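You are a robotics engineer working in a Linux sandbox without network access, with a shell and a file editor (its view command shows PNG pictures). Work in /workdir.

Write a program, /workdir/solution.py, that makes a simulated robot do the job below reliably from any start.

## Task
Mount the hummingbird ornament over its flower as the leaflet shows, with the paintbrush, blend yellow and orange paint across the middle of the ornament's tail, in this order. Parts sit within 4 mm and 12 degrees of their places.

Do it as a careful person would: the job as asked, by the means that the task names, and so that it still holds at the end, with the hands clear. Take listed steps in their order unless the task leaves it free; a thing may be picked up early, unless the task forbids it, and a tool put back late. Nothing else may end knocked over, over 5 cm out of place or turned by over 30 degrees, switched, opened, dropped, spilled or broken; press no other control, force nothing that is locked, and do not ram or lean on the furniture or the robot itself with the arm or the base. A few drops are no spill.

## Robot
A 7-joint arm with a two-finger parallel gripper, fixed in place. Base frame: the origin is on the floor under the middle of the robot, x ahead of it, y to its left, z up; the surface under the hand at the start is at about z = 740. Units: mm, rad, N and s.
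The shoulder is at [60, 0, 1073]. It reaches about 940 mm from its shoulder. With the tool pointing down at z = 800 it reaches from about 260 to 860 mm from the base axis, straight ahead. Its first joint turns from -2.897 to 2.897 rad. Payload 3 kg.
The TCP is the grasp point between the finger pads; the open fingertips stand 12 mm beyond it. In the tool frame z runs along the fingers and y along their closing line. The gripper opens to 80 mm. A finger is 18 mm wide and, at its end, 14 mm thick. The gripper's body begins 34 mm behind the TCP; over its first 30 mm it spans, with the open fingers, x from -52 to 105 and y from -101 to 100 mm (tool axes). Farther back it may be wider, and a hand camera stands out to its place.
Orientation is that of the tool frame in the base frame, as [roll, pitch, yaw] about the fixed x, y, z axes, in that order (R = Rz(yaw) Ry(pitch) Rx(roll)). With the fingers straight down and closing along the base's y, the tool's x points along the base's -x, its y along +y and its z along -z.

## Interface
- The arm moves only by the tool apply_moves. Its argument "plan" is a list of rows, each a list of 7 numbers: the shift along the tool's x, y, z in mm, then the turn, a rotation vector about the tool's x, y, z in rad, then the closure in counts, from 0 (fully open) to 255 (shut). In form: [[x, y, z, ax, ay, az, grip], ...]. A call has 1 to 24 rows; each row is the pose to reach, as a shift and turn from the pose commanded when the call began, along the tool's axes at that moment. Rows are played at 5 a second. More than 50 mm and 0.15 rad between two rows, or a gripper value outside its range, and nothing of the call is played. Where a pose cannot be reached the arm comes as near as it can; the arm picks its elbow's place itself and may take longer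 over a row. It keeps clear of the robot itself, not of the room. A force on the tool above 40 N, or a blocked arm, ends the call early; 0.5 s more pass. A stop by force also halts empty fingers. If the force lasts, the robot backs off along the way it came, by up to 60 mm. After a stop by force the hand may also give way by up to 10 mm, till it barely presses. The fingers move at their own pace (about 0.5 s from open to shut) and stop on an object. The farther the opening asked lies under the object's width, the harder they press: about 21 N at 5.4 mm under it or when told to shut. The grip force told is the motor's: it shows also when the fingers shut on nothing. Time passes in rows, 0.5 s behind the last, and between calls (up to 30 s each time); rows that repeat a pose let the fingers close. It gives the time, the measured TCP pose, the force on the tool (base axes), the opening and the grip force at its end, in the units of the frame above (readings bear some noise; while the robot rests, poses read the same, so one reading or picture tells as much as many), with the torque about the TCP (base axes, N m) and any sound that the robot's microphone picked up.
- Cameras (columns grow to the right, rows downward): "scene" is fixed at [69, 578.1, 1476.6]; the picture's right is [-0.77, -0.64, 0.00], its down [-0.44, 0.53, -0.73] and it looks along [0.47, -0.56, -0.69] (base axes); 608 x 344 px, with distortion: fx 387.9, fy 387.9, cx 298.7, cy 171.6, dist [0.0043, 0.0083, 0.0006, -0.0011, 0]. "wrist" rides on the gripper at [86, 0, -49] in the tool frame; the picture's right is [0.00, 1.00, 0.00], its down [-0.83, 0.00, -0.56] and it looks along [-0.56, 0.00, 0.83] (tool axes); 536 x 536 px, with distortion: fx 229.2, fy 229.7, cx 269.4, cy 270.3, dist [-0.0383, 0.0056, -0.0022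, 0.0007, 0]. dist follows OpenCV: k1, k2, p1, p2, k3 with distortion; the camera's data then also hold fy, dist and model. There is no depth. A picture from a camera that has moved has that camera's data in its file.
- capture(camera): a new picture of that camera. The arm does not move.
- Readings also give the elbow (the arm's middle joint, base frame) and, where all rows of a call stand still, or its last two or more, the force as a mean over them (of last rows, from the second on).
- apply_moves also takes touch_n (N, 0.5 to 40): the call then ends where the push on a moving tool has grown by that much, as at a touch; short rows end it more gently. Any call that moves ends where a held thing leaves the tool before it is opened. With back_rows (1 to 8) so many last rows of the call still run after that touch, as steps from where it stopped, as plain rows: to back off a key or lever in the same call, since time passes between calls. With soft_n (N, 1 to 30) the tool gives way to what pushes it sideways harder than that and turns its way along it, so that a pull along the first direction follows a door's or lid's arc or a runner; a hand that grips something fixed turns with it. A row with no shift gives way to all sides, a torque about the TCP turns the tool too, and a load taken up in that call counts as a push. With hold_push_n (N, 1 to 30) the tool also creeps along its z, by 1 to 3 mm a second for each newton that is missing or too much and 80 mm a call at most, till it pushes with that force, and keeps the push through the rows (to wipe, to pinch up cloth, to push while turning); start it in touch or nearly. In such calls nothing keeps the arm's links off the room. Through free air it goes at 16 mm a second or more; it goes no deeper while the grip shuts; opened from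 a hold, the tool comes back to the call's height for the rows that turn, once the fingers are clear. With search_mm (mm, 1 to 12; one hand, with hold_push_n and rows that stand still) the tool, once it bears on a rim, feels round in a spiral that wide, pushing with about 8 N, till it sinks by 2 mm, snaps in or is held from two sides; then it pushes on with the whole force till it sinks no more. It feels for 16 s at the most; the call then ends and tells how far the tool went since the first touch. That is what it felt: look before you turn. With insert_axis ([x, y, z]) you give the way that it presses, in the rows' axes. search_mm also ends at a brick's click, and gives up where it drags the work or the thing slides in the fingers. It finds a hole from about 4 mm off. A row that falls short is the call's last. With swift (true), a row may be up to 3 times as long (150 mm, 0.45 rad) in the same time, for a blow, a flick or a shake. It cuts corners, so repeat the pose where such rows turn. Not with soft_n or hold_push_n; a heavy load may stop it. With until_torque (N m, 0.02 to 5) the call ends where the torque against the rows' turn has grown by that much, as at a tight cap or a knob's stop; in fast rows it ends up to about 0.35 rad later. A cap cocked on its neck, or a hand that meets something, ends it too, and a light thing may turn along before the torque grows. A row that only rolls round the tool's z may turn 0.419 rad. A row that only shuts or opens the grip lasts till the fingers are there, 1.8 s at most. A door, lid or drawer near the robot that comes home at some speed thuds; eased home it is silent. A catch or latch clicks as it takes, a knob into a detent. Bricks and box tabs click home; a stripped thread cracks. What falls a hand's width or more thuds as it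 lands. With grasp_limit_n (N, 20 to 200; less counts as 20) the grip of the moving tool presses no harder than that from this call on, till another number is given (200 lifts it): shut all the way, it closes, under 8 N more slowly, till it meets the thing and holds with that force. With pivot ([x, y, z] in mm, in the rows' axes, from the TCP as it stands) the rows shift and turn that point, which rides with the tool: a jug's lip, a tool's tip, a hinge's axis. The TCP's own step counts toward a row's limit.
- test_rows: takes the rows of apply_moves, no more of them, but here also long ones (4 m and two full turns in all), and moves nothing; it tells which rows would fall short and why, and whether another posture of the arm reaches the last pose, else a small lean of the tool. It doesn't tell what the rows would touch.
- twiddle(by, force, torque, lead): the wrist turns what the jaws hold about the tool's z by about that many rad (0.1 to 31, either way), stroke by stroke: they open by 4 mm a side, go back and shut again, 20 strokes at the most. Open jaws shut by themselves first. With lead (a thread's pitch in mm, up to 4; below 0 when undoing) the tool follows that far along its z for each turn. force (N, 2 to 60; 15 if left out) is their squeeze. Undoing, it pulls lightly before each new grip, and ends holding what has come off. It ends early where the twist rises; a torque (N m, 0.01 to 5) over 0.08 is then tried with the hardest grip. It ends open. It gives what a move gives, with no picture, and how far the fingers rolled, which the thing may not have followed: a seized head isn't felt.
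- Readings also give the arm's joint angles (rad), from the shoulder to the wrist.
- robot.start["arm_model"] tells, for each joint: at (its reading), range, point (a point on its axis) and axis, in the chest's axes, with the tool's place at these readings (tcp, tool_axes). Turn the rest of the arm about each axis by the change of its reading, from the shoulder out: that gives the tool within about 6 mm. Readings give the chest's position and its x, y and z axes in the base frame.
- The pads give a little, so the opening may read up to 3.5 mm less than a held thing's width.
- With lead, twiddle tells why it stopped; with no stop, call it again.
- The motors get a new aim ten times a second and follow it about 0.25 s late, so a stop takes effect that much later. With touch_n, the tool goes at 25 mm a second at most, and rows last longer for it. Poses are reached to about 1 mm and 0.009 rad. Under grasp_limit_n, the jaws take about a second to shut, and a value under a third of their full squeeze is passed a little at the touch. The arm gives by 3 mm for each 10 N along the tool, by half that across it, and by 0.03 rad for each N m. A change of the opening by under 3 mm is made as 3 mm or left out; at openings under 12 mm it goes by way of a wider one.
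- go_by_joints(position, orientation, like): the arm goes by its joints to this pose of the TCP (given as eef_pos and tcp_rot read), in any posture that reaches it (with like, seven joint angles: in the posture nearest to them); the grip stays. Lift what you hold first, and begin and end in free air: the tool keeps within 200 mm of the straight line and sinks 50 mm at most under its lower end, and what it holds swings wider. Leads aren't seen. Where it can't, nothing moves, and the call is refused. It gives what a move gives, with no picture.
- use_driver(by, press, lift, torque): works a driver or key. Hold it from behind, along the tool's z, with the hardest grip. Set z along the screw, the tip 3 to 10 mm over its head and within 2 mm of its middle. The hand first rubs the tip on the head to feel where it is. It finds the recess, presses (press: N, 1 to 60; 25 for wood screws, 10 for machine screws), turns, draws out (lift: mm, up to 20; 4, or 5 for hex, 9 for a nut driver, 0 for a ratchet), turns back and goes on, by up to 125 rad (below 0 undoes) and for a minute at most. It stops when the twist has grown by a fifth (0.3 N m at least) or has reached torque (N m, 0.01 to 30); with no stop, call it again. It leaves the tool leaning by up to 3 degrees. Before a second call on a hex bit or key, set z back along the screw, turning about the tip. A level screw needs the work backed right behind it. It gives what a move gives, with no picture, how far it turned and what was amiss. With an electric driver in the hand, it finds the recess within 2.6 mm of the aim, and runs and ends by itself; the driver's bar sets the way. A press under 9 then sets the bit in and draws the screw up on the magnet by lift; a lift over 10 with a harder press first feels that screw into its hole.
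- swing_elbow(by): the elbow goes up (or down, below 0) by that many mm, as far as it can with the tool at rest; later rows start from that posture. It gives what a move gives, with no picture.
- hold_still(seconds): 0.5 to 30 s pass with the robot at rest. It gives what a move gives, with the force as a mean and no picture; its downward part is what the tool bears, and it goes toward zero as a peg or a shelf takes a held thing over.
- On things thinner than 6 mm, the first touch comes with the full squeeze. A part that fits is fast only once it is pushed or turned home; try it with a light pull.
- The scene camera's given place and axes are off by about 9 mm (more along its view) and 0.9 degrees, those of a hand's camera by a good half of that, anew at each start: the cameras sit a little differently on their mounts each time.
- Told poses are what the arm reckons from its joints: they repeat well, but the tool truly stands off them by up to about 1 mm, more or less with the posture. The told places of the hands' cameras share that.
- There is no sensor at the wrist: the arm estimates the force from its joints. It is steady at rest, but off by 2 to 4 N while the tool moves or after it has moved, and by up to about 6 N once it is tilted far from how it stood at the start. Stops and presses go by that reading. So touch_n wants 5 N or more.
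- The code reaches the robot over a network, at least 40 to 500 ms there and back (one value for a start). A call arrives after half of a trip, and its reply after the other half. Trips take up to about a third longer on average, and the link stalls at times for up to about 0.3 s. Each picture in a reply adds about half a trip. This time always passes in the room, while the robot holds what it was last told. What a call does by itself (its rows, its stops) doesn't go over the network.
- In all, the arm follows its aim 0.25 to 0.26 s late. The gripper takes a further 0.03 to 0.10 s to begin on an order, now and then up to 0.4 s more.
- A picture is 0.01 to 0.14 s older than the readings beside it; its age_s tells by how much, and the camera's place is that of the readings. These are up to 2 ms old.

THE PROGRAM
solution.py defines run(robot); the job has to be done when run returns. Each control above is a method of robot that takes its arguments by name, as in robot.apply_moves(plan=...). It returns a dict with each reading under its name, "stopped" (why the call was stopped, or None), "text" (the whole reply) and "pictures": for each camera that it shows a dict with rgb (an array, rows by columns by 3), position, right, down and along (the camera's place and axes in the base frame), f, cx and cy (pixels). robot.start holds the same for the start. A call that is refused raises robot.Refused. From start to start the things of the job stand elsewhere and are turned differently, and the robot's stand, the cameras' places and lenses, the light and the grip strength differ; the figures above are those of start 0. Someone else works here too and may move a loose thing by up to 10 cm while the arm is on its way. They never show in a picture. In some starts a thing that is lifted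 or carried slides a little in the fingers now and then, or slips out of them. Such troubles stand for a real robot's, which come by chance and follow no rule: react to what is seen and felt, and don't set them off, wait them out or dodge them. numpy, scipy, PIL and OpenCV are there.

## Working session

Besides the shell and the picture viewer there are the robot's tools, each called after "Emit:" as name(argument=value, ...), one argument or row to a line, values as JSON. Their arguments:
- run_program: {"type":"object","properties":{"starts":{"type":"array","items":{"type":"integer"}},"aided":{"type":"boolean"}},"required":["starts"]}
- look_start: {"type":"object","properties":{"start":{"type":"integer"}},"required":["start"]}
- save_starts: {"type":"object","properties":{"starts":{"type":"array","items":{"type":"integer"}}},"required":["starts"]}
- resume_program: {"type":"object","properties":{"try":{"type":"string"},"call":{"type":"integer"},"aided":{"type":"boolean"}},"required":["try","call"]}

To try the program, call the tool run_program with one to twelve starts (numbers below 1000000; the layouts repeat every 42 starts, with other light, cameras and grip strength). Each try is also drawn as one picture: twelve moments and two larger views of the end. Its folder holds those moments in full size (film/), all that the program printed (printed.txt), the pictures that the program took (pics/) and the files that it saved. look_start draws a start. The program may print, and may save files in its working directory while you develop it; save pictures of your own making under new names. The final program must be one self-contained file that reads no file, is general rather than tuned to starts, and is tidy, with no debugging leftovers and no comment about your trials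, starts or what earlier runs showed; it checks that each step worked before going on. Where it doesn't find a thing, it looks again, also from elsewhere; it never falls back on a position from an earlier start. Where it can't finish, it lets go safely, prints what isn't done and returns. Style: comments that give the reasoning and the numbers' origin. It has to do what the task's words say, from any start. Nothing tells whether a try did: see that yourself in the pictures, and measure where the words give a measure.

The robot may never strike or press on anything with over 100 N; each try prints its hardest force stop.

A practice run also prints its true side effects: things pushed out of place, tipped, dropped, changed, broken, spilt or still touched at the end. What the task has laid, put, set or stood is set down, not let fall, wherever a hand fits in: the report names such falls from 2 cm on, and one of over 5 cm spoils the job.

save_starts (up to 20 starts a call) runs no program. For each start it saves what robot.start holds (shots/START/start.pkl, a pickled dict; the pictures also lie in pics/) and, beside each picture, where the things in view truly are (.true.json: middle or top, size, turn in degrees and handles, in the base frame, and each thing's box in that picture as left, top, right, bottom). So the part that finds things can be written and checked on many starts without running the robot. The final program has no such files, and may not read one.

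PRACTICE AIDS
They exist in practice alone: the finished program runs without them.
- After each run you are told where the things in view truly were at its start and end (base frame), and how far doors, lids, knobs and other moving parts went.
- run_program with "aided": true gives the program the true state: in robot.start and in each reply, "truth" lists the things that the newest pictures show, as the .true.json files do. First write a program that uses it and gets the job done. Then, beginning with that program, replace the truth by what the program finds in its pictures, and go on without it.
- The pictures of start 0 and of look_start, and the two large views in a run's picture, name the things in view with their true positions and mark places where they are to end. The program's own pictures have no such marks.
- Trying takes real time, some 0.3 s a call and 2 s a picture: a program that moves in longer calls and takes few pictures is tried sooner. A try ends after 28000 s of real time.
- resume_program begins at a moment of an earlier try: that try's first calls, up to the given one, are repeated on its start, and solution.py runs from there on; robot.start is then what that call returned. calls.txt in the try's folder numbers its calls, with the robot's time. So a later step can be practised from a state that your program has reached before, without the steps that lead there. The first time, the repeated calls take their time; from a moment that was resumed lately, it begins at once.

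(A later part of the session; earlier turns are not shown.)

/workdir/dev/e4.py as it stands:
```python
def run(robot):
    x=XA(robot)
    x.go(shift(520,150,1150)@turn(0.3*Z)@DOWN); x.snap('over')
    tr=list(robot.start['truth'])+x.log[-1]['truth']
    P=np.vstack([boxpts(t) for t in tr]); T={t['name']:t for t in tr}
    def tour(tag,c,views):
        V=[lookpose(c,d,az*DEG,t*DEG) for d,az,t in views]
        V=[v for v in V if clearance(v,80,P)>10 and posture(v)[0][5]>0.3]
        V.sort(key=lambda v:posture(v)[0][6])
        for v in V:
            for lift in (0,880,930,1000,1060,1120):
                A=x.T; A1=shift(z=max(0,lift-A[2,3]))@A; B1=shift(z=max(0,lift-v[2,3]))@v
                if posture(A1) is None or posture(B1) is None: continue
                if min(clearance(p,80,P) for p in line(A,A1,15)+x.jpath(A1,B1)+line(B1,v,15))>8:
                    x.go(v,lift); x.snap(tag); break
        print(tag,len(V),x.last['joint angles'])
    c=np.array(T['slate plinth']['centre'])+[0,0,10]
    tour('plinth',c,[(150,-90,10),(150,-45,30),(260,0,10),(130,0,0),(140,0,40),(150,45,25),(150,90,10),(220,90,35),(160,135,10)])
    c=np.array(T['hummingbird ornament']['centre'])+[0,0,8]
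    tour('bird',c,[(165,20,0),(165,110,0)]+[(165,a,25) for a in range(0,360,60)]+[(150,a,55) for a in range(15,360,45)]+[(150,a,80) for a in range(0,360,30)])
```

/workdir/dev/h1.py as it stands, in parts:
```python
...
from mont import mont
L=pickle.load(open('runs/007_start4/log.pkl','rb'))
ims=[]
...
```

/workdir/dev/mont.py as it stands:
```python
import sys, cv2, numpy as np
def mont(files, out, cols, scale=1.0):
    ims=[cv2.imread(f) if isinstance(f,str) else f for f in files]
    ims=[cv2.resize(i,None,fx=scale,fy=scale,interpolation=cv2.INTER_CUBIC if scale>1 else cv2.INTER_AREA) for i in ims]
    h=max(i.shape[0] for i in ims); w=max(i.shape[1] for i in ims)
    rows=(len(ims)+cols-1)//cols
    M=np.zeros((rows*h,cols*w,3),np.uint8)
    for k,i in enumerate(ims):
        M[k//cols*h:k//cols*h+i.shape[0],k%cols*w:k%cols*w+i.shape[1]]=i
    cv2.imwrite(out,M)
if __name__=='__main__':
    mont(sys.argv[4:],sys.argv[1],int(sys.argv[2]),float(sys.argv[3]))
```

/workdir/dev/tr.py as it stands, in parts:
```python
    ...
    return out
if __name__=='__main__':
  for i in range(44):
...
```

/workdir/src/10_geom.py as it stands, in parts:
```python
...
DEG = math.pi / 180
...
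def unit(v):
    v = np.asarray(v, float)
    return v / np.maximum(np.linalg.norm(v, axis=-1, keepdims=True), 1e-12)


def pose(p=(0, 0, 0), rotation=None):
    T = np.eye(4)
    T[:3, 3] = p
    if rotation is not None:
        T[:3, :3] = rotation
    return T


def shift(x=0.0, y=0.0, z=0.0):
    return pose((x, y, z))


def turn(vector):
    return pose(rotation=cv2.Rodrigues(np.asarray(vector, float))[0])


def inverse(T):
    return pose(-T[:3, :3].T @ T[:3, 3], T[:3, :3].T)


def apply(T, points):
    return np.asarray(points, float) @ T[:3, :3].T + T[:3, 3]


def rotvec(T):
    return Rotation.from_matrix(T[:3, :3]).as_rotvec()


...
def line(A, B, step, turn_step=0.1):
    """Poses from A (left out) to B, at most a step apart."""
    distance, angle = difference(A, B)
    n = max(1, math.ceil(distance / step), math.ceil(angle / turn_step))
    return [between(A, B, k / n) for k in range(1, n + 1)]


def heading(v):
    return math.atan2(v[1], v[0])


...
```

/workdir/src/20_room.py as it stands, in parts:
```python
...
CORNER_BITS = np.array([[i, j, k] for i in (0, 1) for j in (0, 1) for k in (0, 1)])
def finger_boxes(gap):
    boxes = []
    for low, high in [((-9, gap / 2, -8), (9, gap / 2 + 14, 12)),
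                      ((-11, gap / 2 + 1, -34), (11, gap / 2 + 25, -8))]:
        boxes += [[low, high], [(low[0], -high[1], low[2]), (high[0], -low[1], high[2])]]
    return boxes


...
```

View /workdir/dev/a.png

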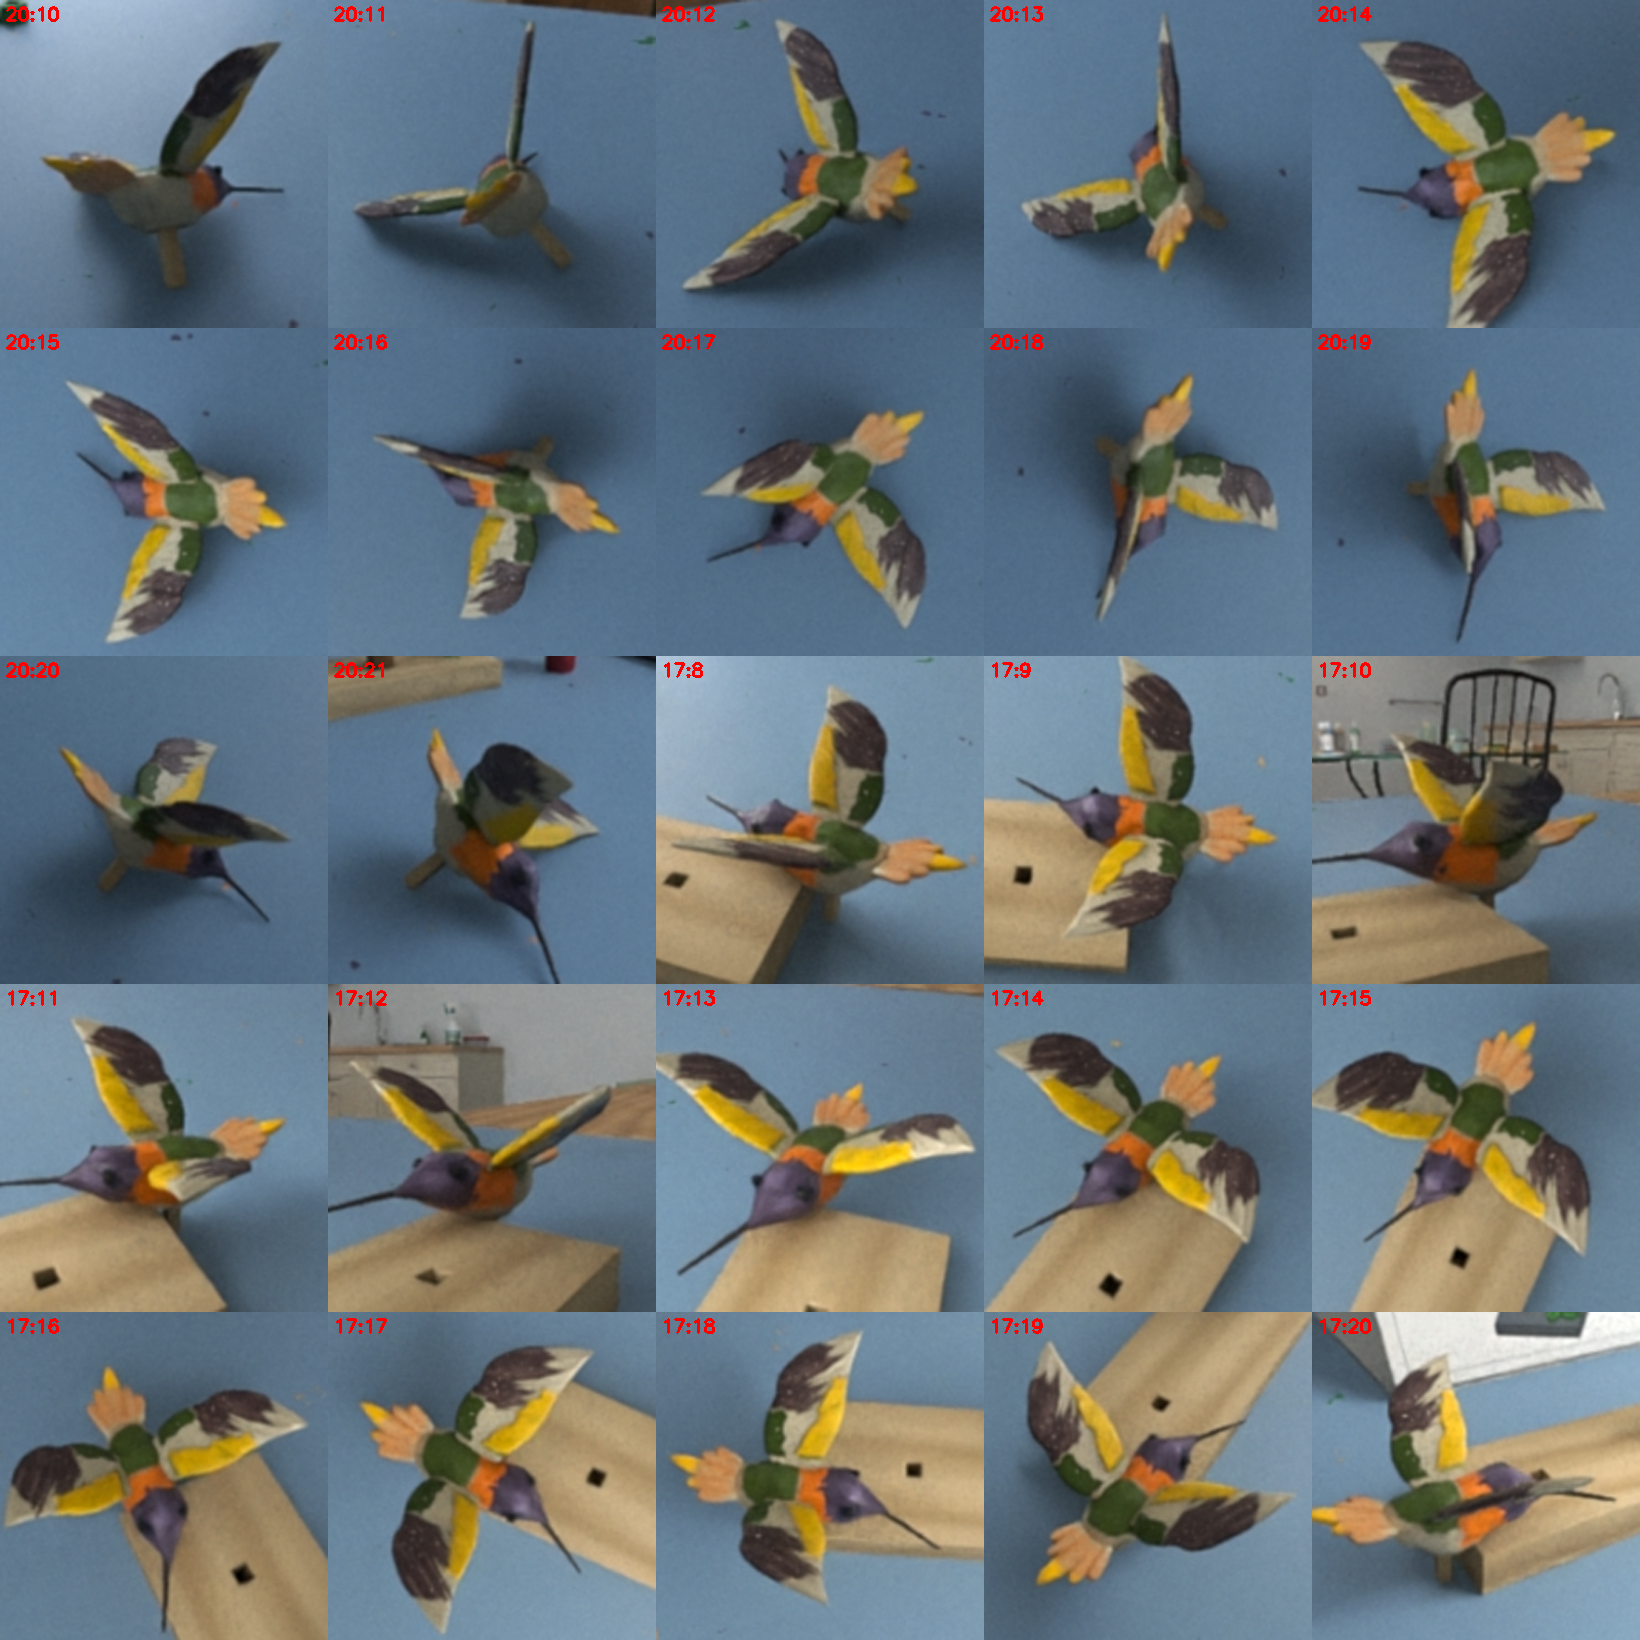

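```bash
cd /workdir; cat > src/30_vision.py <<'E'


# ---------------------------------------------------------------------------------------------
# Pictures
# ---------------------------------------------------------------------------------------------

class Mount:
    """Where a camera is said to sit on the hand, and how it truly stands off that place."""

    def __init__(self, told):
        self.told = told
        self.error = np.eye(4)
        self.calibrated = False


def told_camera(picture):
    axes = np.c_[picture["right"], picture["down"], picture["along"]]
    return pose(picture["position"], Rotation.from_matrix(axes).as_matrix())


class View:
    """One picture with its camera. gap is the fingers' opening; None for the fixed camera."""

    def __init__(self, picture, mount, gap=None):
        self.rgb = np.asarray(picture["rgb"])
        self.image = cv2.GaussianBlur(self.rgb.astype(np.float32), (0, 0), 0.6)
        self.told, self.mount, self.gap = told_camera(picture), mount, gap
        self.focal = np.array([picture["f"], picture.get("fy", picture["f"])])
        self.centre = np.array([picture["cx"], picture["cy"]])
        self.dist = np.array(picture.get("dist", np.zeros(5)), float)
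        self.maps = {}

    @property
    def camera(self):
        return self.told @ self.mount.error

    @property
    def tool(self):
        """The tool's pose; the camera's told place is steadier than the eef_pos reading."""
        return self.told @ inverse(self.mount.told)

    def project(self, points, camera=None):
        local = apply(inverse(self.camera if camera is None else camera), points)
        flat = np.clip(local[..., :2] / np.maximum(local[..., 2:], 1.0), -1.9, 1.9)
        x, y = flat[..., 0], flat[..., 1]
        k1, k2, p1, p2, k3 = self.dist
        r = x * x + y * y
        radial = 1 + r * (k1 + r * (k2 + r * k3))
        return np.stack([x * radial + 2 * p1 * x * y + p2 * (r + 2 * x * x),
                         y * radial + p1 * (r + 2 * y * y) + 2 * p2 * x * y],
                        -1) * self.focal + self.centre

    def rays(self, pixels):
        K = np.array([[self.focal[0], 0, self.centre[0]], [0, self.focal[1], self.centre[1]], Z])
        flat = cv2.undistortPoints(np.asarray(pixels, float).reshape(-1, 1, 2), K, self.dist)[:, 0]
        return unit(np.c_[flat, np.ones(len(flat))] @ self.camera[:3, :3].T)

    def on_plane(self, pixels, z):
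        rays, origin = self.rays(pixels), self.camera[:3, 3]
        return origin + rays * ((z - origin[2]) / np.minimum(rays[:, 2], -1e-3))[:, None]

    def silhouette(self, pieces, T):
        mask = np.zeros(self.rgb.shape[:2], np.uint8)
        for piece in pieces:
            hull = cv2.convexHull(np.round(16 * self.project(apply(T, piece))).astype(np.int32))
            cv2.fillConvexPoly(mask, hull, 1, shift=4)
        return mask

    def unhidden(self):
        """1 where the picture shows the room rather than the hand."""
        key = ("unhidden", self.mount.calibrated)
        if key not in self.maps:
            hidden = np.zeros(self.rgb.shape[:2], np.uint8)
            if self.gap is not None:
                boxes = np.array(finger_boxes(self.gap), float)
                corners = boxes[:, :1] + CORNER_BITS * (boxes[:, 1:] - boxes[:, :1])
                hidden = self.silhouette(corners, self.tool)
                hidden[int(self.project(apply(self.tool, (20, 0, -32)))[1]):] = 1
                # An uncalibrated camera may be 10 mm off, 25 px at the fingers' distance.
                width = 5 if self.mount.calibrated else 51
                hidden = cv2.dilate(hidden, np.ones((width, width), np.uint8))
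            hidden[:3] = hidden[-3:] = hidden[:, :3] = hidden[:, -3:] = 1
            self.maps[key] = 1.0 - hidden.astype(np.float32)
        return self.maps[key]


def sample(image, pixels, method=cv2.INTER_LINEAR):
    """The image's values at pixels of any shape (..., 2); zero outside."""
    flat = np.asarray(pixels, np.float32).reshape(-1, 2)
    padded = np.resize(flat, (len(flat) // 1024 + 1, 1024, 2))      # remap wants a 2-D grid
    values = cv2.remap(image, padded, None, method).reshape((-1,) + image.shape[2:])
    return values[:len(flat)].reshape(np.shape(pixels)[:-1] + image.shape[2:])


# ---------------------------------------------------------------------------------------------
# Fitting shapes to pictures. A shape is a union of convex pieces, so its outline in a picture
# is made of the pieces' convex hulls; marks are flat openings in its top faces.
# ---------------------------------------------------------------------------------------------

def rim(pixels, points, spacing):
    """Points along the convex hull of a projected piece, with the outward normals there."""
    order = cv2.convexHull(pixels.astype(np.float32), returnPoints=False)[:, 0]
    after = np.roll(order, -1)
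    edges = pixels[after] - pixels[order]
    lengths = np.linalg.norm(edges, axis=1) + 1e-9
    ends = np.cumsum(lengths)
    along = np.arange(spacing / 2, ends[-1], spacing)
    k = np.searchsorted(ends, along)
    share = (1 - (ends[k] - along) / lengths[k])[:, None]
    normals = unit(np.c_[edges[:, 1], -edges[:, 0]])
    return (points[order[k]] * (1 - share) + points[after[k]] * share, normals[k],
            (normals, (normals * pixels[order]).sum(1)))


def outline(view, shape, T, hidden_by=(), spacing=2.0):
    """Visible outline points (in the shape's frame) and their normals in the picture.

    hidden_by lists (shape, pose) of things that stand in front."""
    rims = [rim(view.project(apply(T, piece)), piece, spacing) for piece in shape.pieces]
    owner = np.concatenate([np.full(len(r[0]), k) for k, r in enumerate(rims)])
    points, normals = np.vstack([r[0] for r in rims]), np.vstack([r[1] for r in rims])
    outside = view.project(apply(T, points)) + 1.5 * normals
    keep = np.ones(len(points), bool)
    for k, (_, _, (sides, offsets)) in enumerate(rims):
        keep &= (owner == k) | ((outside @ sides.T - offsets).max(1) > 0)
    points, normals = points[keep], normals[keep]
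    eye = apply(inverse(T), view.camera[:3, 3])
    for mark in shape.marks:
        if unit(eye - mark.mean(0))[2] > 0.35:
            more, more_normals, _ = rim(view.project(apply(T, mark)), mark, spacing / 2)
            points, normals = np.vstack([points, more]), np.vstack([normals, more_normals])
    free = view.unhidden()
    for other, other_pose in hidden_by:
        free = free * (1 - cv2.dilate(view.silhouette(other.pieces, other_pose), np.ones((7, 7))))
    keep = sample(free, view.project(apply(T, points))) > 0.99
    return points[keep], normals[keep]


def find_edges(view, pixels, normals, reach):
    """How far along each normal the strongest nearby colour step lies, and whether there is one."""
    steps = np.arange(-reach - 1, reach + 1.01, 0.25)
    lines = pixels[:, None] + steps[:, None] * normals[:, None]
    across = (normals[:, ::-1] * (1, -1))[:, None]
    profile = sum(sample(view.image, lines + k * across, cv2.INTER_CUBIC) for k in (-0.8, 0, 0.8)) / 3
    slope = np.linalg.norm(profile[:, 4:] - profile[:, :-4], axis=2)
    steps = steps[2:-2]
    peaks = (slope[:, 2:-2] >= slope[:, 1:-3]) & (slope[:, 2:-2] > slope[:, 3:-1])
    nearness = np.exp(-0.5 * (steps[2:-2] / (0.8 * reach)) ** 2)
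    best = 2 + np.argmax(np.sqrt(slope[:, 2:-2]) * peaks * nearness, axis=1)
    rows = np.arange(len(pixels))
    left, top, right = (slope[rows, best + k] for k in (-2, 0, 2))
    vertex = np.clip(0.5 * (left - right) / np.minimum(left - 2 * top + right, -1e-6), -1, 1)
    # Grain alone gives slopes of up to about 3 grey levels a pixel.
    return steps[best] + 0.5 * vertex, peaks[rows, best - 2] & (top > 4)


def twist(x):
    return shift(*x[:3]) @ turn(x[3:6])


def adjust(sightings, place, spread, reaches, x=None):
    """Gauss-Newton fit of parameters to the edges seen, held to zero by their spread.

    sightings lists (view, shape, hidden_by); place(x) gives each one's shape and camera pose.
    Returns the parameters and the share of the outline that has an edge within a pixel."""
    spread = np.asarray(spread, float)
    free = np.flatnonzero(spread)
    x = np.zeros(len(spread)) if x is None else np.array(x, float)
    support = 0.0
    for reach in reaches:
        marks, count = [], 0
        for (view, shape, hidden_by), (T, camera) in zip(sightings, place(x)):
            points, normals = outline(view, shape, T, hidden_by)
            pixels = view.project(apply(T, points), camera)
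            offsets, found = find_edges(view, pixels, normals, reach)
            marks.append((view, points[found], normals[found], ((pixels * normals).sum(1) + offsets)[found]))
            count += len(points)
        if sum(len(m[1]) for m in marks) < 12:
            return x, 0.0

        def misfit(x):
            return np.concatenate([(view.project(apply(T, points), camera) * normals).sum(1) - seen
                                   for (view, points, normals, seen), (T, camera) in zip(marks, place(x))])

        residual = misfit(x)
        jacobian = np.stack([(misfit(x + 1e-4 * np.eye(len(x))[k]) - residual) / 1e-4 for k in free], 1)
        step = np.zeros(len(free))
        for _ in range(6):
            # Cauchy weights. Neighbouring points share their errors, so each counts as 1.5 px.
            weight = 1 / (1 + ((residual + jacobian @ step) / (0.25 * reach)) ** 2) / 1.5 ** 2
            step = -np.linalg.solve((jacobian.T * weight) @ jacobian + np.diag(spread[free] ** -2),
                                    (jacobian.T * weight) @ residual + x[free] / spread[free] ** 2)
        x[free] += step
        support = np.sum(np.abs(residual + jacobian @ step) < 1.0) / count
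    return x, support


def fit(views, shape, T, spread, about=None, hidden_by=(), reaches=(5, 4, 3, 2, 2)):
    """Refines a pose. spread: how far it may shift along and turn about the axes of `about`
    (by default the base's axes at the shape's origin); zero holds that freedom fixed."""
    about = pose(T[:3, 3]) if about is None else about
    local = inverse(about) @ T

    def place(x):
        return [(about @ twist(x) @ local, view.camera) for view in views]

    x, support = adjust([(view, shape, hidden_by) for view in views], place, spread, reaches)
    return about @ twist(x) @ local, support


def calibrate(views, shape, T):
    """Fits the hand camera's true place, together with a known shape standing on the table.

    Each view also gets a small freedom of its own, for the arm's posture-dependent error."""
    mount = views[0].mount
    spread = [6, 6, 10, DEG, DEG, DEG] + [20, 20, 0.4, 0, 0, 0.2]
    spread += [0.3, 0.3, 0.3, 0.08 * DEG, 0.08 * DEG, 0.08 * DEG] * len(views)
    before = mount.error

    def place(x):
        return [(T @ twist(x[6:12]), view.told @ before @ twist(x) @ twist(x[12 + 6 * k:]))
                for k, view in enumerate(views)]

    x, support = adjust([(view, shape, ()) for view in views], place, spread, (12, 9, 6, 4, 3, 2, 2))
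    mount.error = before @ twist(x)
    return T @ twist(x[6:12]), support
E
cat > src/40_shapes.py <<'E'


# ---------------------------------------------------------------------------------------------
# The things' shapes, measured from close pictures of the hand camera. Each has its origin in
# the middle of its foot.
# ---------------------------------------------------------------------------------------------

def square(x, y, half_x, half_y, z):
    return np.array([(x + i * half_x, y + j * half_y, z) for i, j in [(1, 1), (-1, 1), (-1, -1), (1, -1)]], float)


def box(half_x, half_y, low, high, x=0.0):
    return np.vstack([square(x, 0, half_x, half_y, low), square(x, 0, half_x, half_y, high)])


def rings(*sections):
    """A solid of revolution about z from (height, radius) pairs."""
    angles = np.arange(24) * math.pi / 12
    return np.vstack([np.c_[r * np.cos(angles), r * np.sin(angles), np.full(24, z)] for z, r in sections])


def balls(*spheres):
    """Points on spheres (x, y, z, radius), whose convex hull is a rounded solid."""
    k = np.arange(90) + 0.5
    z = 1 - 2 * k / len(k)
    ball = np.c_[np.sqrt(1 - z * z) * np.cos(2.39996 * k), np.sqrt(1 - z * z) * np.sin(2.39996 * k), z]
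    return np.vstack([np.add(s[:3], s[3] * ball) for s in spheres])


class Shape:
    def __init__(self, pieces, marks=(), spacing=5.0):
        self.pieces = [piece[ConvexHull(piece).vertices] for piece in pieces]
        self.marks = marks
        self.corners = np.vstack(self.pieces)
        cloud = [self.corners]
        for piece in self.pieces:
            for triangle in piece[ConvexHull(piece).simplices]:
                n = math.ceil(np.linalg.norm(triangle - np.roll(triangle, 1, 0), axis=1).max() / spacing * 1.5)
                i, j = np.triu_indices(n + 1)
                cloud.append(np.c_[i, j - i, n - j] @ triangle / n)
        cloud = np.vstack(cloud)
        self.cloud = cloud[np.unique(np.round(cloud / spacing), axis=0, return_index=True)[1]]
        self.middle = (self.corners.min(0) + self.corners.max(0)) / 2


PLINTH_TOP = 20.0
POST_HOLE, STEM_HOLE = (-35.0, 5.0), (31.0, -8.0)
PLINTH = Shape([box(80, 45, 0, PLINTH_TOP)],
               [square(*POST_HOLE, 7.4, 7.4, PLINTH_TOP), square(*STEM_HOLE, 4.45, 4.45, PLINTH_TOP)], 8)
E
cat > dev/ld.py <<'E'
import sys,pickle,glob,re,time,json
sys.path.insert(0,'/workdir/dev')
from mont import mont
for f in sorted(glob.glob('/workdir/src/[1-8]*.py')): exec(compile(open(f).read(),f,'exec'))
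np.set_printoptions(precision=2,suppress=True,linewidth=170)
def tcp(last): return pose(last['eef_pos'],Rotation.from_euler('xyz',last['tcp_rot']).as_matrix())
def loadlog(path):
    L=pickle.load(open(path+'/log.pkl','rb'))
    m=Mount(pose((86,0,-49),Rotation.from_euler('xyz',[-34.2,0,90],degrees=True).as_matrix()))
    V=[]
    for l in L:
        v=View(l['pic'],m,l['last']['finger_gap']); v.tag=l['tag']; v.truth=l.get('truth'); v.last=l['last']; V.append(v)
    return V
def truthof(V,name):
    for v in V:
        for t in v.truth or []:
            if t['name']==name: return t
def tpose(t): return shift(t['centre'][0],t['centre'][1],t['foot_top_z'][0])@turn(t['yaw']*DEG*Z)
def draw(v,items,c=None,r=90,s=3,txt=''):
    if c is None: c=v.project(apply(items[0][1],items[0][0].middle))
    x0,y0=int(c[0]-r),int(c[1]-r)
    im=cv2.warpAffine(np.ascontiguousarray(v.rgb[...,::-1]),np.float32([[s,0,-x0*s],[0,s,-y0*s]]),(int(2*r*s),)*2,flags=cv2.INTER_CUBIC)
    for k,(sh,T) in enumerate(items):
        p,n=outline(v,sh,T,spacing=2.5)
        for u in v.project(apply(T,p)): cv2.circle(im,(int(round((u[0]-x0)*s*8)),int(round((u[1]-y0)*s*8))),6,[(255,0,255),(0,255,255),(255,255,0),(0,0,255)][k%4],-1,cv2.LINE_AA,3)
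    im=np.ascontiguousarray(im[::-1,::-1]); cv2.putText(im,txt,(4,16),0,0.5,(0,0,255),1,cv2.LINE_AA)
    return im
E
cat > dev/c2.py <<'E'
exec(open('/workdir/dev/ld.py').read())
out={}
for r in ('006_start0','008_start20','008_start17','008_start21'):
    V=loadlog('runs/'+r); P=[v for v in V if v.tag=='plinth']; t=truthof(V,'slate plinth')
    t0=time.time(); T,s=calibrate(P,PLINTH,tpose(t)); V[0].mount.calibrated=True; e=V[0].mount.error
    print(r,e[:3,3],rotvec(e)/DEG,T[:3,3],heading(T[:3,0])/DEG,t['centre'],t['yaw'],round(s,2),round(time.time()-t0,1))
    for v in P:
        T1,s1=fit([v],PLINTH,T,(3,3,3,0,0,0.05)); print('   ',T1[:3,3]-T[:3,3],round((heading(T1[:3,0])-heading(T[:3,0]))/DEG,2),round(s1,2))
    out[r]=e
pickle.dump(out,open('dev/cal.pkl','wb'))
E
python3 dev/c2.py
```

```text
006_start0 [ 0.53  2.15 -4.56] [0.36 0.56 0.5 ] [619.24  14.65 740.21] -91.81314506568609 [620.0, 14.0, 750.0] -92.0 0.96 0.7
    [0.   0.01 0.19] -0.01 0.98
    [-0.06  0.14  0.54] 0.03 0.98
    [-0.34 -0.23 -0.96] 0.05 0.99
    [ 0.25 -0.04  0.2 ] -0.02 0.99
    [ 0.55 -0.28 -0.26] 0.02 0.87
    [-0.29 -0.24  0.36] 0.03 0.88
    [-0.29 -0.15 -0.13] -0.03 0.98
    [-0.01  0.57 -0.73] 0.01 0.97
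    [-0.12 -0.01  0.04] 0.0 0.99
008_start20 [ 2.98  1.83 -6.61] [ 0.24 -0.25 -0.62] [646.07 113.9  739.81] -173.93236003103425 [646.0, 113.0, 750.0] -174.0 0.96 0.7
    [-0.17  0.49 -0.18] 0.01 0.94
    [-0.03 -0.02 -0.24] -0.03 0.98
    [ 0.12 -0.09 -0.36] 0.01 0.96
    [-0.24 -0.21  0.08] -0.05 0.93
    [ 0.29 -0.09  0.18] 0.02 0.98
    [-0.16 -0.43 -0.8 ] -0.05 0.98
    [-0.04  0.04  0.08] 0.02 0.98
    [0.1  0.38 0.5 ] 0.08 0.99
    [ 0.09 -0.05  0.06] -0.02 0.91
008_start17 [-0.85 -1.11  3.22] [-0.2  -0.73 -0.17] [427.2  -46.51 740.01] 147.8221979375644 [428.0, -47.0, 750.0] 148.0 0.97 0.5
    [ 0.36  0.2  -0.07] 0.13 0.92
    [-0.09 -0.03  0.34] 0.06 0.99
    [-0.28  0.07  0.2 ] -0.02 0.89
    [ 0.12 -0.46 -0.87] -0.04 0.97
    [0.1  0.19 0.08] 0.03 0.99
    [ 0.19  0.06 -0.07] 0.0 0.96
    [ 0.01 -0.16  0.23] 0.03 1.0
008_start21 [-1.19  0.32  2.46] [-0.7   1.65  2.06] [722.3   64.36 741.08] 36.46685746765964 [721.0, 65.0, 750.0] 38.0 0.42 0.6
    [-0.85 -0.17 -0.  ] 0.1 0.65
    [4.31 0.38 7.49] -0.39 0.79
    [-0.21 -2.3   1.63] -0.51 0.43
    [ 1.96 -0.9   0.76] 0.28 0.42
    [-2.35 -3.51  5.76] -0.61 0.94
    [-0.08 -1.5   2.07] -0.97 0.57
    [-1.84  0.06  1.43] -0.09 0.55
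    [-0.46  2.26 -1.22] -0.85 0.42
```

```bash
cd /workdir; cat > dev/b1.py <<'E'
exec(open('/workdir/dev/ld.py').read())
cal=pickle.load(open('dev/cal.pkl','rb'))
def load(r):
    V=loadlog('runs/'+r); V[0].mount.error=cal[r]; V[0].mount.calibrated=True
    return [v for v in V if v.tag=='bird'],truthof(V,'hummingbird ornament')
def fg(v):
    l=np.log(v.image+6); b=l[...,2]-l[...,1]; a=l[...,0]-l[...,1]
    c=(slice(170,330),slice(170,370)); a0,b0=np.median(a[c]),np.median(b[c])
    return np.maximum((a-a0)/0.13,(b0-b)/0.14).astype(np.float32)
if __name__=='__main__':
  clouds=[]
  for r in('008_start20','006_start0'):
    V,t=load(r); V=V[:7] if '006' in r else V
    g=np.stack(np.meshgrid(np.arange(-65,65,0.8),np.arange(-65,65,0.8),np.arange(-18,65,0.8),indexing='ij'),-1).reshape(-1,3)
    F=shift(*t['centre'])@turn(t['yaw']*DEG*Z); votes=np.zeros(len(g))
    for v in V:
        uv=v.project(apply(F,g)); votes+=(sample(fg(v),uv)<1)&(sample(v.unhidden(),uv)>0.5)
        k=votes<2; g=g[k]; votes=votes[k]
    clouds.append(g)
  np.save('dev/carve.npy',clouds[0])
  g=clouds[0]; 
  # search pitch and roll for the stated box
  best=[]
  for pit in np.arange(-30,30,1.):
    for sg in(1,-1):
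        rol=sg*math.acos(min(1,math.cos(51*DEG)/math.cos(pit*DEG)))
        R=turn(pit*DEG*Y)@turn(rol*X); q=apply(inverse(R),g); lo,hi=q.min(0),q.max(0)
        best.append((np.abs(np.r_[lo,hi]-[-48.5,-46.5,-33,48.5,46.5,33]).sum(),pit,rol/DEG,lo,hi))
  best.sort(key=lambda b:b[0]); print(best[:3])
  R=turn(best[0][1]*DEG*Y)@turn(best[0][2]*DEG*X); q=apply(inverse(R),g)+[0,0,33]
  ims=[]
  for a,b,c in((0,1,2),(0,2,1),(1,2,0)):
    im=np.full((660,660,3),255,np.uint8); o=np.argsort(q[:,c]); ob=0 if b==1 else 33
    for p in q[o]:
        col=cv2.applyColorMap(np.uint8([[(p[c]-q[:,c].min())/np.ptp(q[:,c])*255]]),cv2.COLORMAP_TURBO)[0,0]
        cv2.circle(im,(int(330+6*p[a]),int(330-6*(p[b]-ob))),3,col.tolist(),-1)
    for k in range(-50,70,10):
        cv2.line(im,(330+6*k,0),(330+6*k,659),(150,150,150),1); cv2.line(im,(0,330-6*(k-ob)),(659,330-6*(k-ob)),(150,150,150),1)
        cv2.putText(im,str(k),(330+6*k,12),0,0.4,(0,0,0)); cv2.putText(im,str(k),(0,330-6*(k-ob)),0,0.4,(0,0,0))
    ims.append(im)
  mont(ims,'dev/a.png',3,1)
E
python3 dev/b1.py
```

```text
[(np.float64(19.37080351399419), np.float64(28.0), -44.540941124402224, array([-48.41, -45.25, -35.11]), array([33.  , 46.77, 32.86])), (np.float64(19.67678983558919), np.float64(27.0), -45.065109457208415, array([-48.34, -45.41, -35.04]), array([32.94, 46.67, 32.34])), (np.float64(19.907850913222227), np.float64(29.0), -43.98381258255554, array([-48.46, -45.05, -35.18]), array([33.04, 46.89, 33.4 ]))]
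```

View /workdir/dev/a.png

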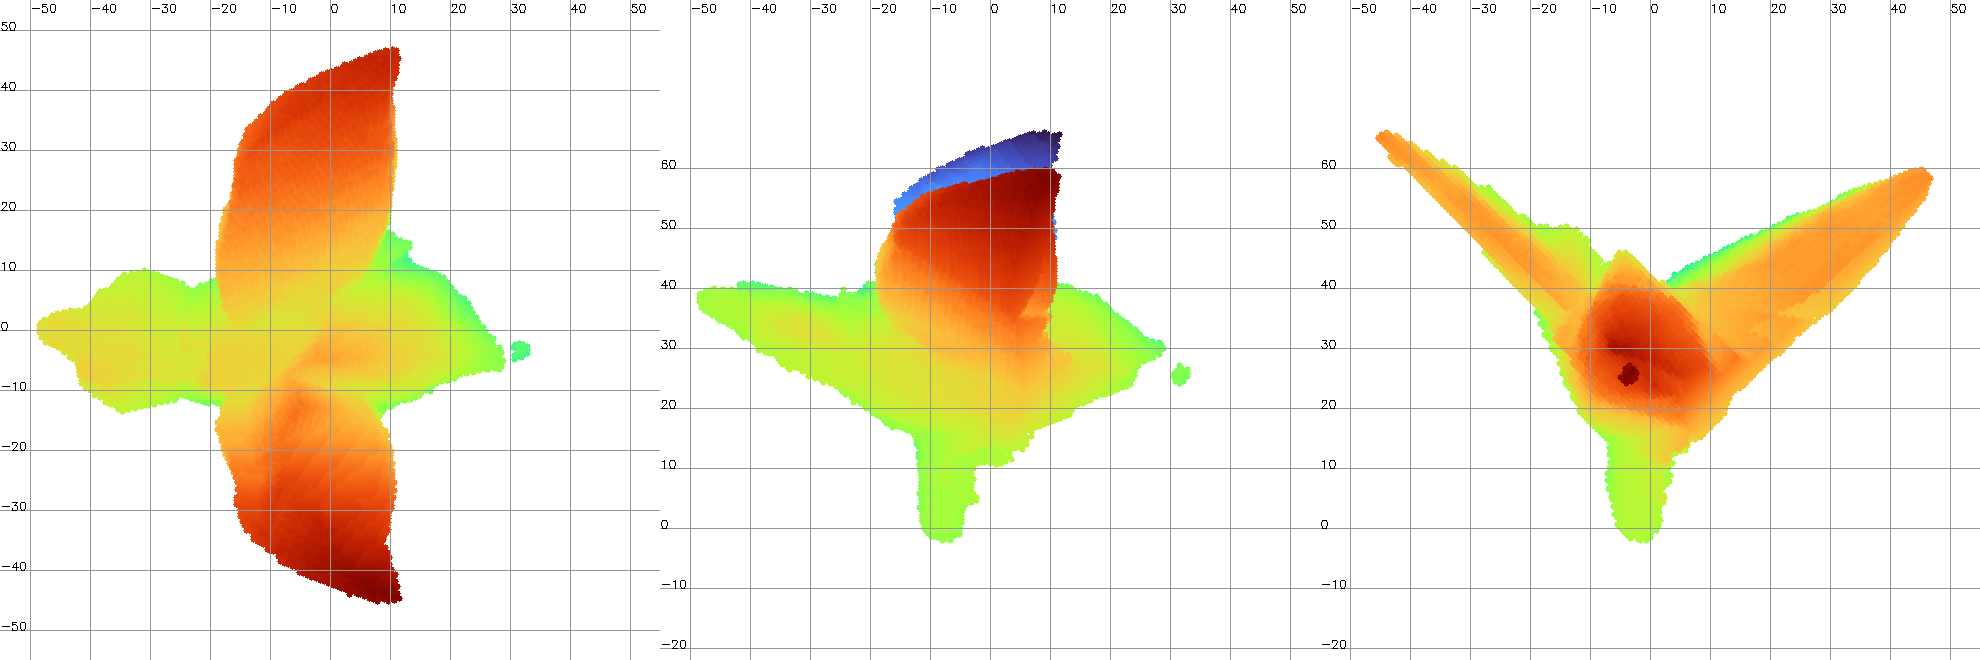

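```bash
cd /workdir; cat > dev/b2.py <<'E'
exec(open('/workdir/dev/b1.py').read().split("if __name__")[0])
V17,t17=load('008_start17'); V20,t20=load('008_start20'); V0,t0=load('006_start0'); V0=V0[:7]
def boxframe(t,pit,rol): return shift(*t['centre'])@turn(t['yaw']*DEG*Z)@turn(pit*DEG*Y)@turn(rol*DEG*X)@shift(z=-33)
Ts=[boxframe(t17,0,0),boxframe(t20,27,-45),boxframe(t0,27,-45)]; G=[V17,V20,V0]
A=np.zeros((3,3));b=np.zeros(3)
for i,(x,y) in {15:(56,256),16:(164,319),17:(251,260),18:(283,236),13:(23,289),9:(33,123)}.items():
    v=V17[i-8]; d=v.rays([[346.5-(x+.5)/2.1,347.5-(y+.5)/2.1]])[0]; M=np.eye(3)-np.outer(d,d); A+=M; b+=M@v.camera[:3,3]
tip=apply(inverse(Ts[0]),np.linalg.solve(A,b)); print('beak',tip)
S=dict(body=[(-6,-1,26,11),(3,-1,27,10),(-20,-1,30,6.5)],head=[(14,-1.5,29,8),(6,-1,28,9),(26,-3,27,1.5)],beak=[(26,-3,27,1.),(*tip,0.7)],
 right=[(4,-7,33,1.6),(8,-15,40,1.6),(9,-25,48,1.6),(10,-45,64.5,0.8),(-3,-40,61,1.6),(-12,-33,55,1.6),(-16,-18,44,1.6),(-13,-6,34,1.6)],
 left=[(4,6,33,1.6),(8,15,39,1.6),(9,25,46,1.6),(10,46,60,0.8),(-3,41,56,1.6),(-12,33,51,1.6),(-16,18,41,1.6),(-13,6,34,1.6)],
 fan=[(-23,3,32,3),(-23,-5,32,3),(-33,8,37,1.5),(-33,-11,37,1.5),(-40,3,38,1.5),(-40,-7,38,1.5)],tip=[(-38,-1,37,2.5),(-47.5,0,39,1)])
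names=list(S); cnt=[len(S[n]) for n in names]; x0=np.r_[np.concatenate([np.ravel(S[n]) for n in names]),-7.5,-1,2.5,0]
UB=balls((0,0,0,1)); NP=len(x0)
def maps():
    out=[];k=0
    for c in cnt:
        M=np.zeros((c*90,3,NP))
        for j in range(c):
            M[j*90:j*90+90,:,k:k+3]=np.eye(3); M[j*90:j*90+90,:,k+3]=UB; k+=4
        out.append(M)
    M=np.zeros((8,3,NP+1)); q=box(1,1,0,1); M[:,0,k]=1; M[:,1,k+1]=1; M[:,:2,k+2]=q[:,:2]; M[:4,2,k+3]=1; M[4:,2,NP]=18
    return [np.concatenate([m,np.zeros(m.shape[:2]+(1,))],2) for m in out]+[M]
MS=maps()
def shp(x): return Shape([m@np.r_[x,1] for m in MS])
def contour(v,T,x):
    rims=[rim(v.project(apply(T,m@np.r_[x,1])),m.reshape(len(m),-1),1.5) for m in MS]
    own=np.concatenate([np.full(len(r[0]),k) for k,r in enumerate(rims)]); M=np.vstack([r[0] for r in rims]).reshape(-1,3,NP+1); N=np.vstack([r[1] for r in rims])
    px=v.project(apply(T,M@np.r_[x,1])); o=px+1.5*N; keep=sample(v.unhidden(),px)>0.99
    for k,(_,_,(s,f)) in enumerate(rims): keep&=(own==k)|((o@s.T-f).max(1)>0)
    return M[keep],N[keep],px[keep]
x=x0.copy(); allv=[(v,g) for g in range(3) for v in G[g]]
for g in range(3): Ts[g],s=fit(G[g],shp(x),Ts[g],(2,2,2,.05,.05,.05) if g else (1,1,1,.005,.005,.005),reaches=(8,6,5,4)); print(s)
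E=[np.eye(4) for _ in allv]
for it,reach in enumerate((6,5,5,4,4,3,3,3,2,2,2,2,2,2,1.5,1.5)):
    n=NP+18+6*len(allv); H=np.zeros((n,n)); gr=np.zeros(n); R=[]
    for k,(v,g) in enumerate(allv):
        T=Ts[g]@E[k]; M,N,px=contour(v,T,x); off,ok=find_edges(v,px,N,reach); M,N,px,off=M[ok],N[ok],px[ok],off[ok]
        P=M@np.r_[x,1]; J3=np.stack([((v.project(apply(T,P+1e-3*e))-px)*N).sum(1)/1e-3 for e in np.eye(3)],1)
        J=np.zeros((len(P),n)); J[:,:NP]=np.einsum('ni,nij->nj',J3,M[:,:,:NP]); Jp=np.c_[J3,np.cross(P-[0,0,30],J3)]
        J[:,NP+6*g:NP+6*g+6]=Jp; J[:,NP+18+6*k:NP+24+6*k]=Jp
        w=1/(1+(off/(0.25*reach))**2); H+=(J.T*w)@J; gr+=(J.T*w)@off; R.append(off)
    pr=np.r_[np.full(NP,1/3.**2),[1,1,1,1e5,1e5,1e5],np.full(12,0.01),np.tile([25,25,25,1e6,1e6,1e6],len(allv))]
    cur=np.r_[x-x0,np.zeros(18),np.concatenate([np.r_[e[:3,3],rotvec(e)] for e in E])]
    d=np.linalg.solve(H+np.diag(pr)+np.diag(np.r_[np.full(NP,3.),np.zeros(n-NP)]),gr-pr*cur); x+=d[:NP]
    x[3:NP-4:4]=np.maximum(x[3:NP-4:4],0.4)
    C=shift(z=30)
    for g in range(3): Ts[g]=Ts[g]@C@twist(d[NP+6*g:])@inverse(C)
    for k in range(len(allv)): E[k]=E[k]@C@twist(d[NP+18+6*k:])@inverse(C)
    R=np.concatenate(R); print(reach,round(np.median(abs(R)),2),round((abs(R)<1).mean(),2),end=' | ')
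print(); k=0; o=np.r_[x[-4:-2],x[-1],0]
for nme,c in zip(names,cnt): print(nme,[tuple(np.round(r-o,1).tolist()) for r in x[k:k+4*c].reshape(-1,4)]); k+=4*c
print('peg',x[-4:]); sh=shp(x); print(sh.corners.min(0),sh.corners.max(0))
for T in Ts: print((T@shift(*o[:3]))[:3,3],Rotation.from_matrix(T[:3,:3]).as_euler('xyz',degrees=True),apply(T,sh.corners)[:,2].min())
pickle.dump((x,Ts),open('dev/birdfit.pkl','wb'))
mont([draw(allv[k][0],[(sh,Ts[allv[k][1]]@E[k])],r=85,s=2.8) for k in (1,2,4,10,12,13,14,24)],'dev/a.png',4,1)
E
python3 dev/b2.py
```

```text
beak [ 47.93 -15.26  27.88]
0.5053732210281731
0.5773894436519258
0.6145637162586315
6 0.95 0.52 | 5 0.5 0.75 | 5 0.43 0.8 | 4 0.4 0.84 | 4 0.38 0.85 | 3 0.37 0.87 | 3 0.36 0.87 | 3 0.36 0.87 | 2 0.35 0.89 | 2 0.34 0.89 | 2 0.33 0.89 | 2 0.33 0.89 | 2 0.33 0.89 | 2 0.33 0.9 | 1.5 0.33 0.91 | 1.5 0.32 0.91 | 
body [(1.1, 0.1, 26.9, 11.9), (14.7, -0.1, 29.6, 9.4), (-11.5, 0.8, 30.5, 6.7)]
head [(19.8, 0.2, 31.3, 9.4), (12.3, -0.2, 28.8, 9.4), (36.5, -3.5, 30.0, 0.9)]
beak [(33.2, -0.7, 29.2, 0.4), (56.6, -13.0, 27.6, 0.4)]
right [(9.1, -6.7, 33.5, 0.4), (14.0, -14.6, 41.6, 1.2), (15.7, -19.5, 45.4, 1.5), (20.1, -43.9, 66.1, 0.4), (3.3, -37.4, 61.3, 0.9), (-3.6, -31.8, 56.1, 1.3), (-8.7, -15.7, 41.7, 0.9), (-5.0, -5.7, 33.2, 0.9)]
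left [(8.5, 8.2, 33.3, 2.5), (14.5, 17.1, 41.2, 1.1), (16.4, 22.1, 44.1, 0.8), (18.3, 47.1, 59.3, 1.3), (2.8, 41.8, 56.7, 0.4), (-4.1, 35.1, 52.2, 1.1), (-9.3, 17.4, 39.9, 0.6), (-6.3, 7.2, 33.8, 0.8)]
fan [(-16.7, 6.5, 32.0, 1.9), (-13.3, -6.6, 31.8, 0.4), (-23.3, 10.0, 34.2, 1.4), (-25.7, -10.2, 35.5, 0.4), (-34.9, 2.4, 38.9, 0.8), (-31.0, -5.0, 36.8, 0.8)]
tip [(-31.8, 1.8, 37.2, 2.5), (-37.5, 2.4, 39.2, 1.3)]
peg [-7.53 -1.29  2.33 -0.24]
[-46.36 -45.55  -0.24] [49.47 47.11 66.28]
[617.58 290.02 740.07] [  0.36  -1.25 -98.32] 740.0014806218028
[510.89 426.86 741.85] [ -44.21   27.32 -168.87] 739.3403949596841
[407.85  35.98 742.21] [-43.94  27.64 173.74] 739.7039818725183
```

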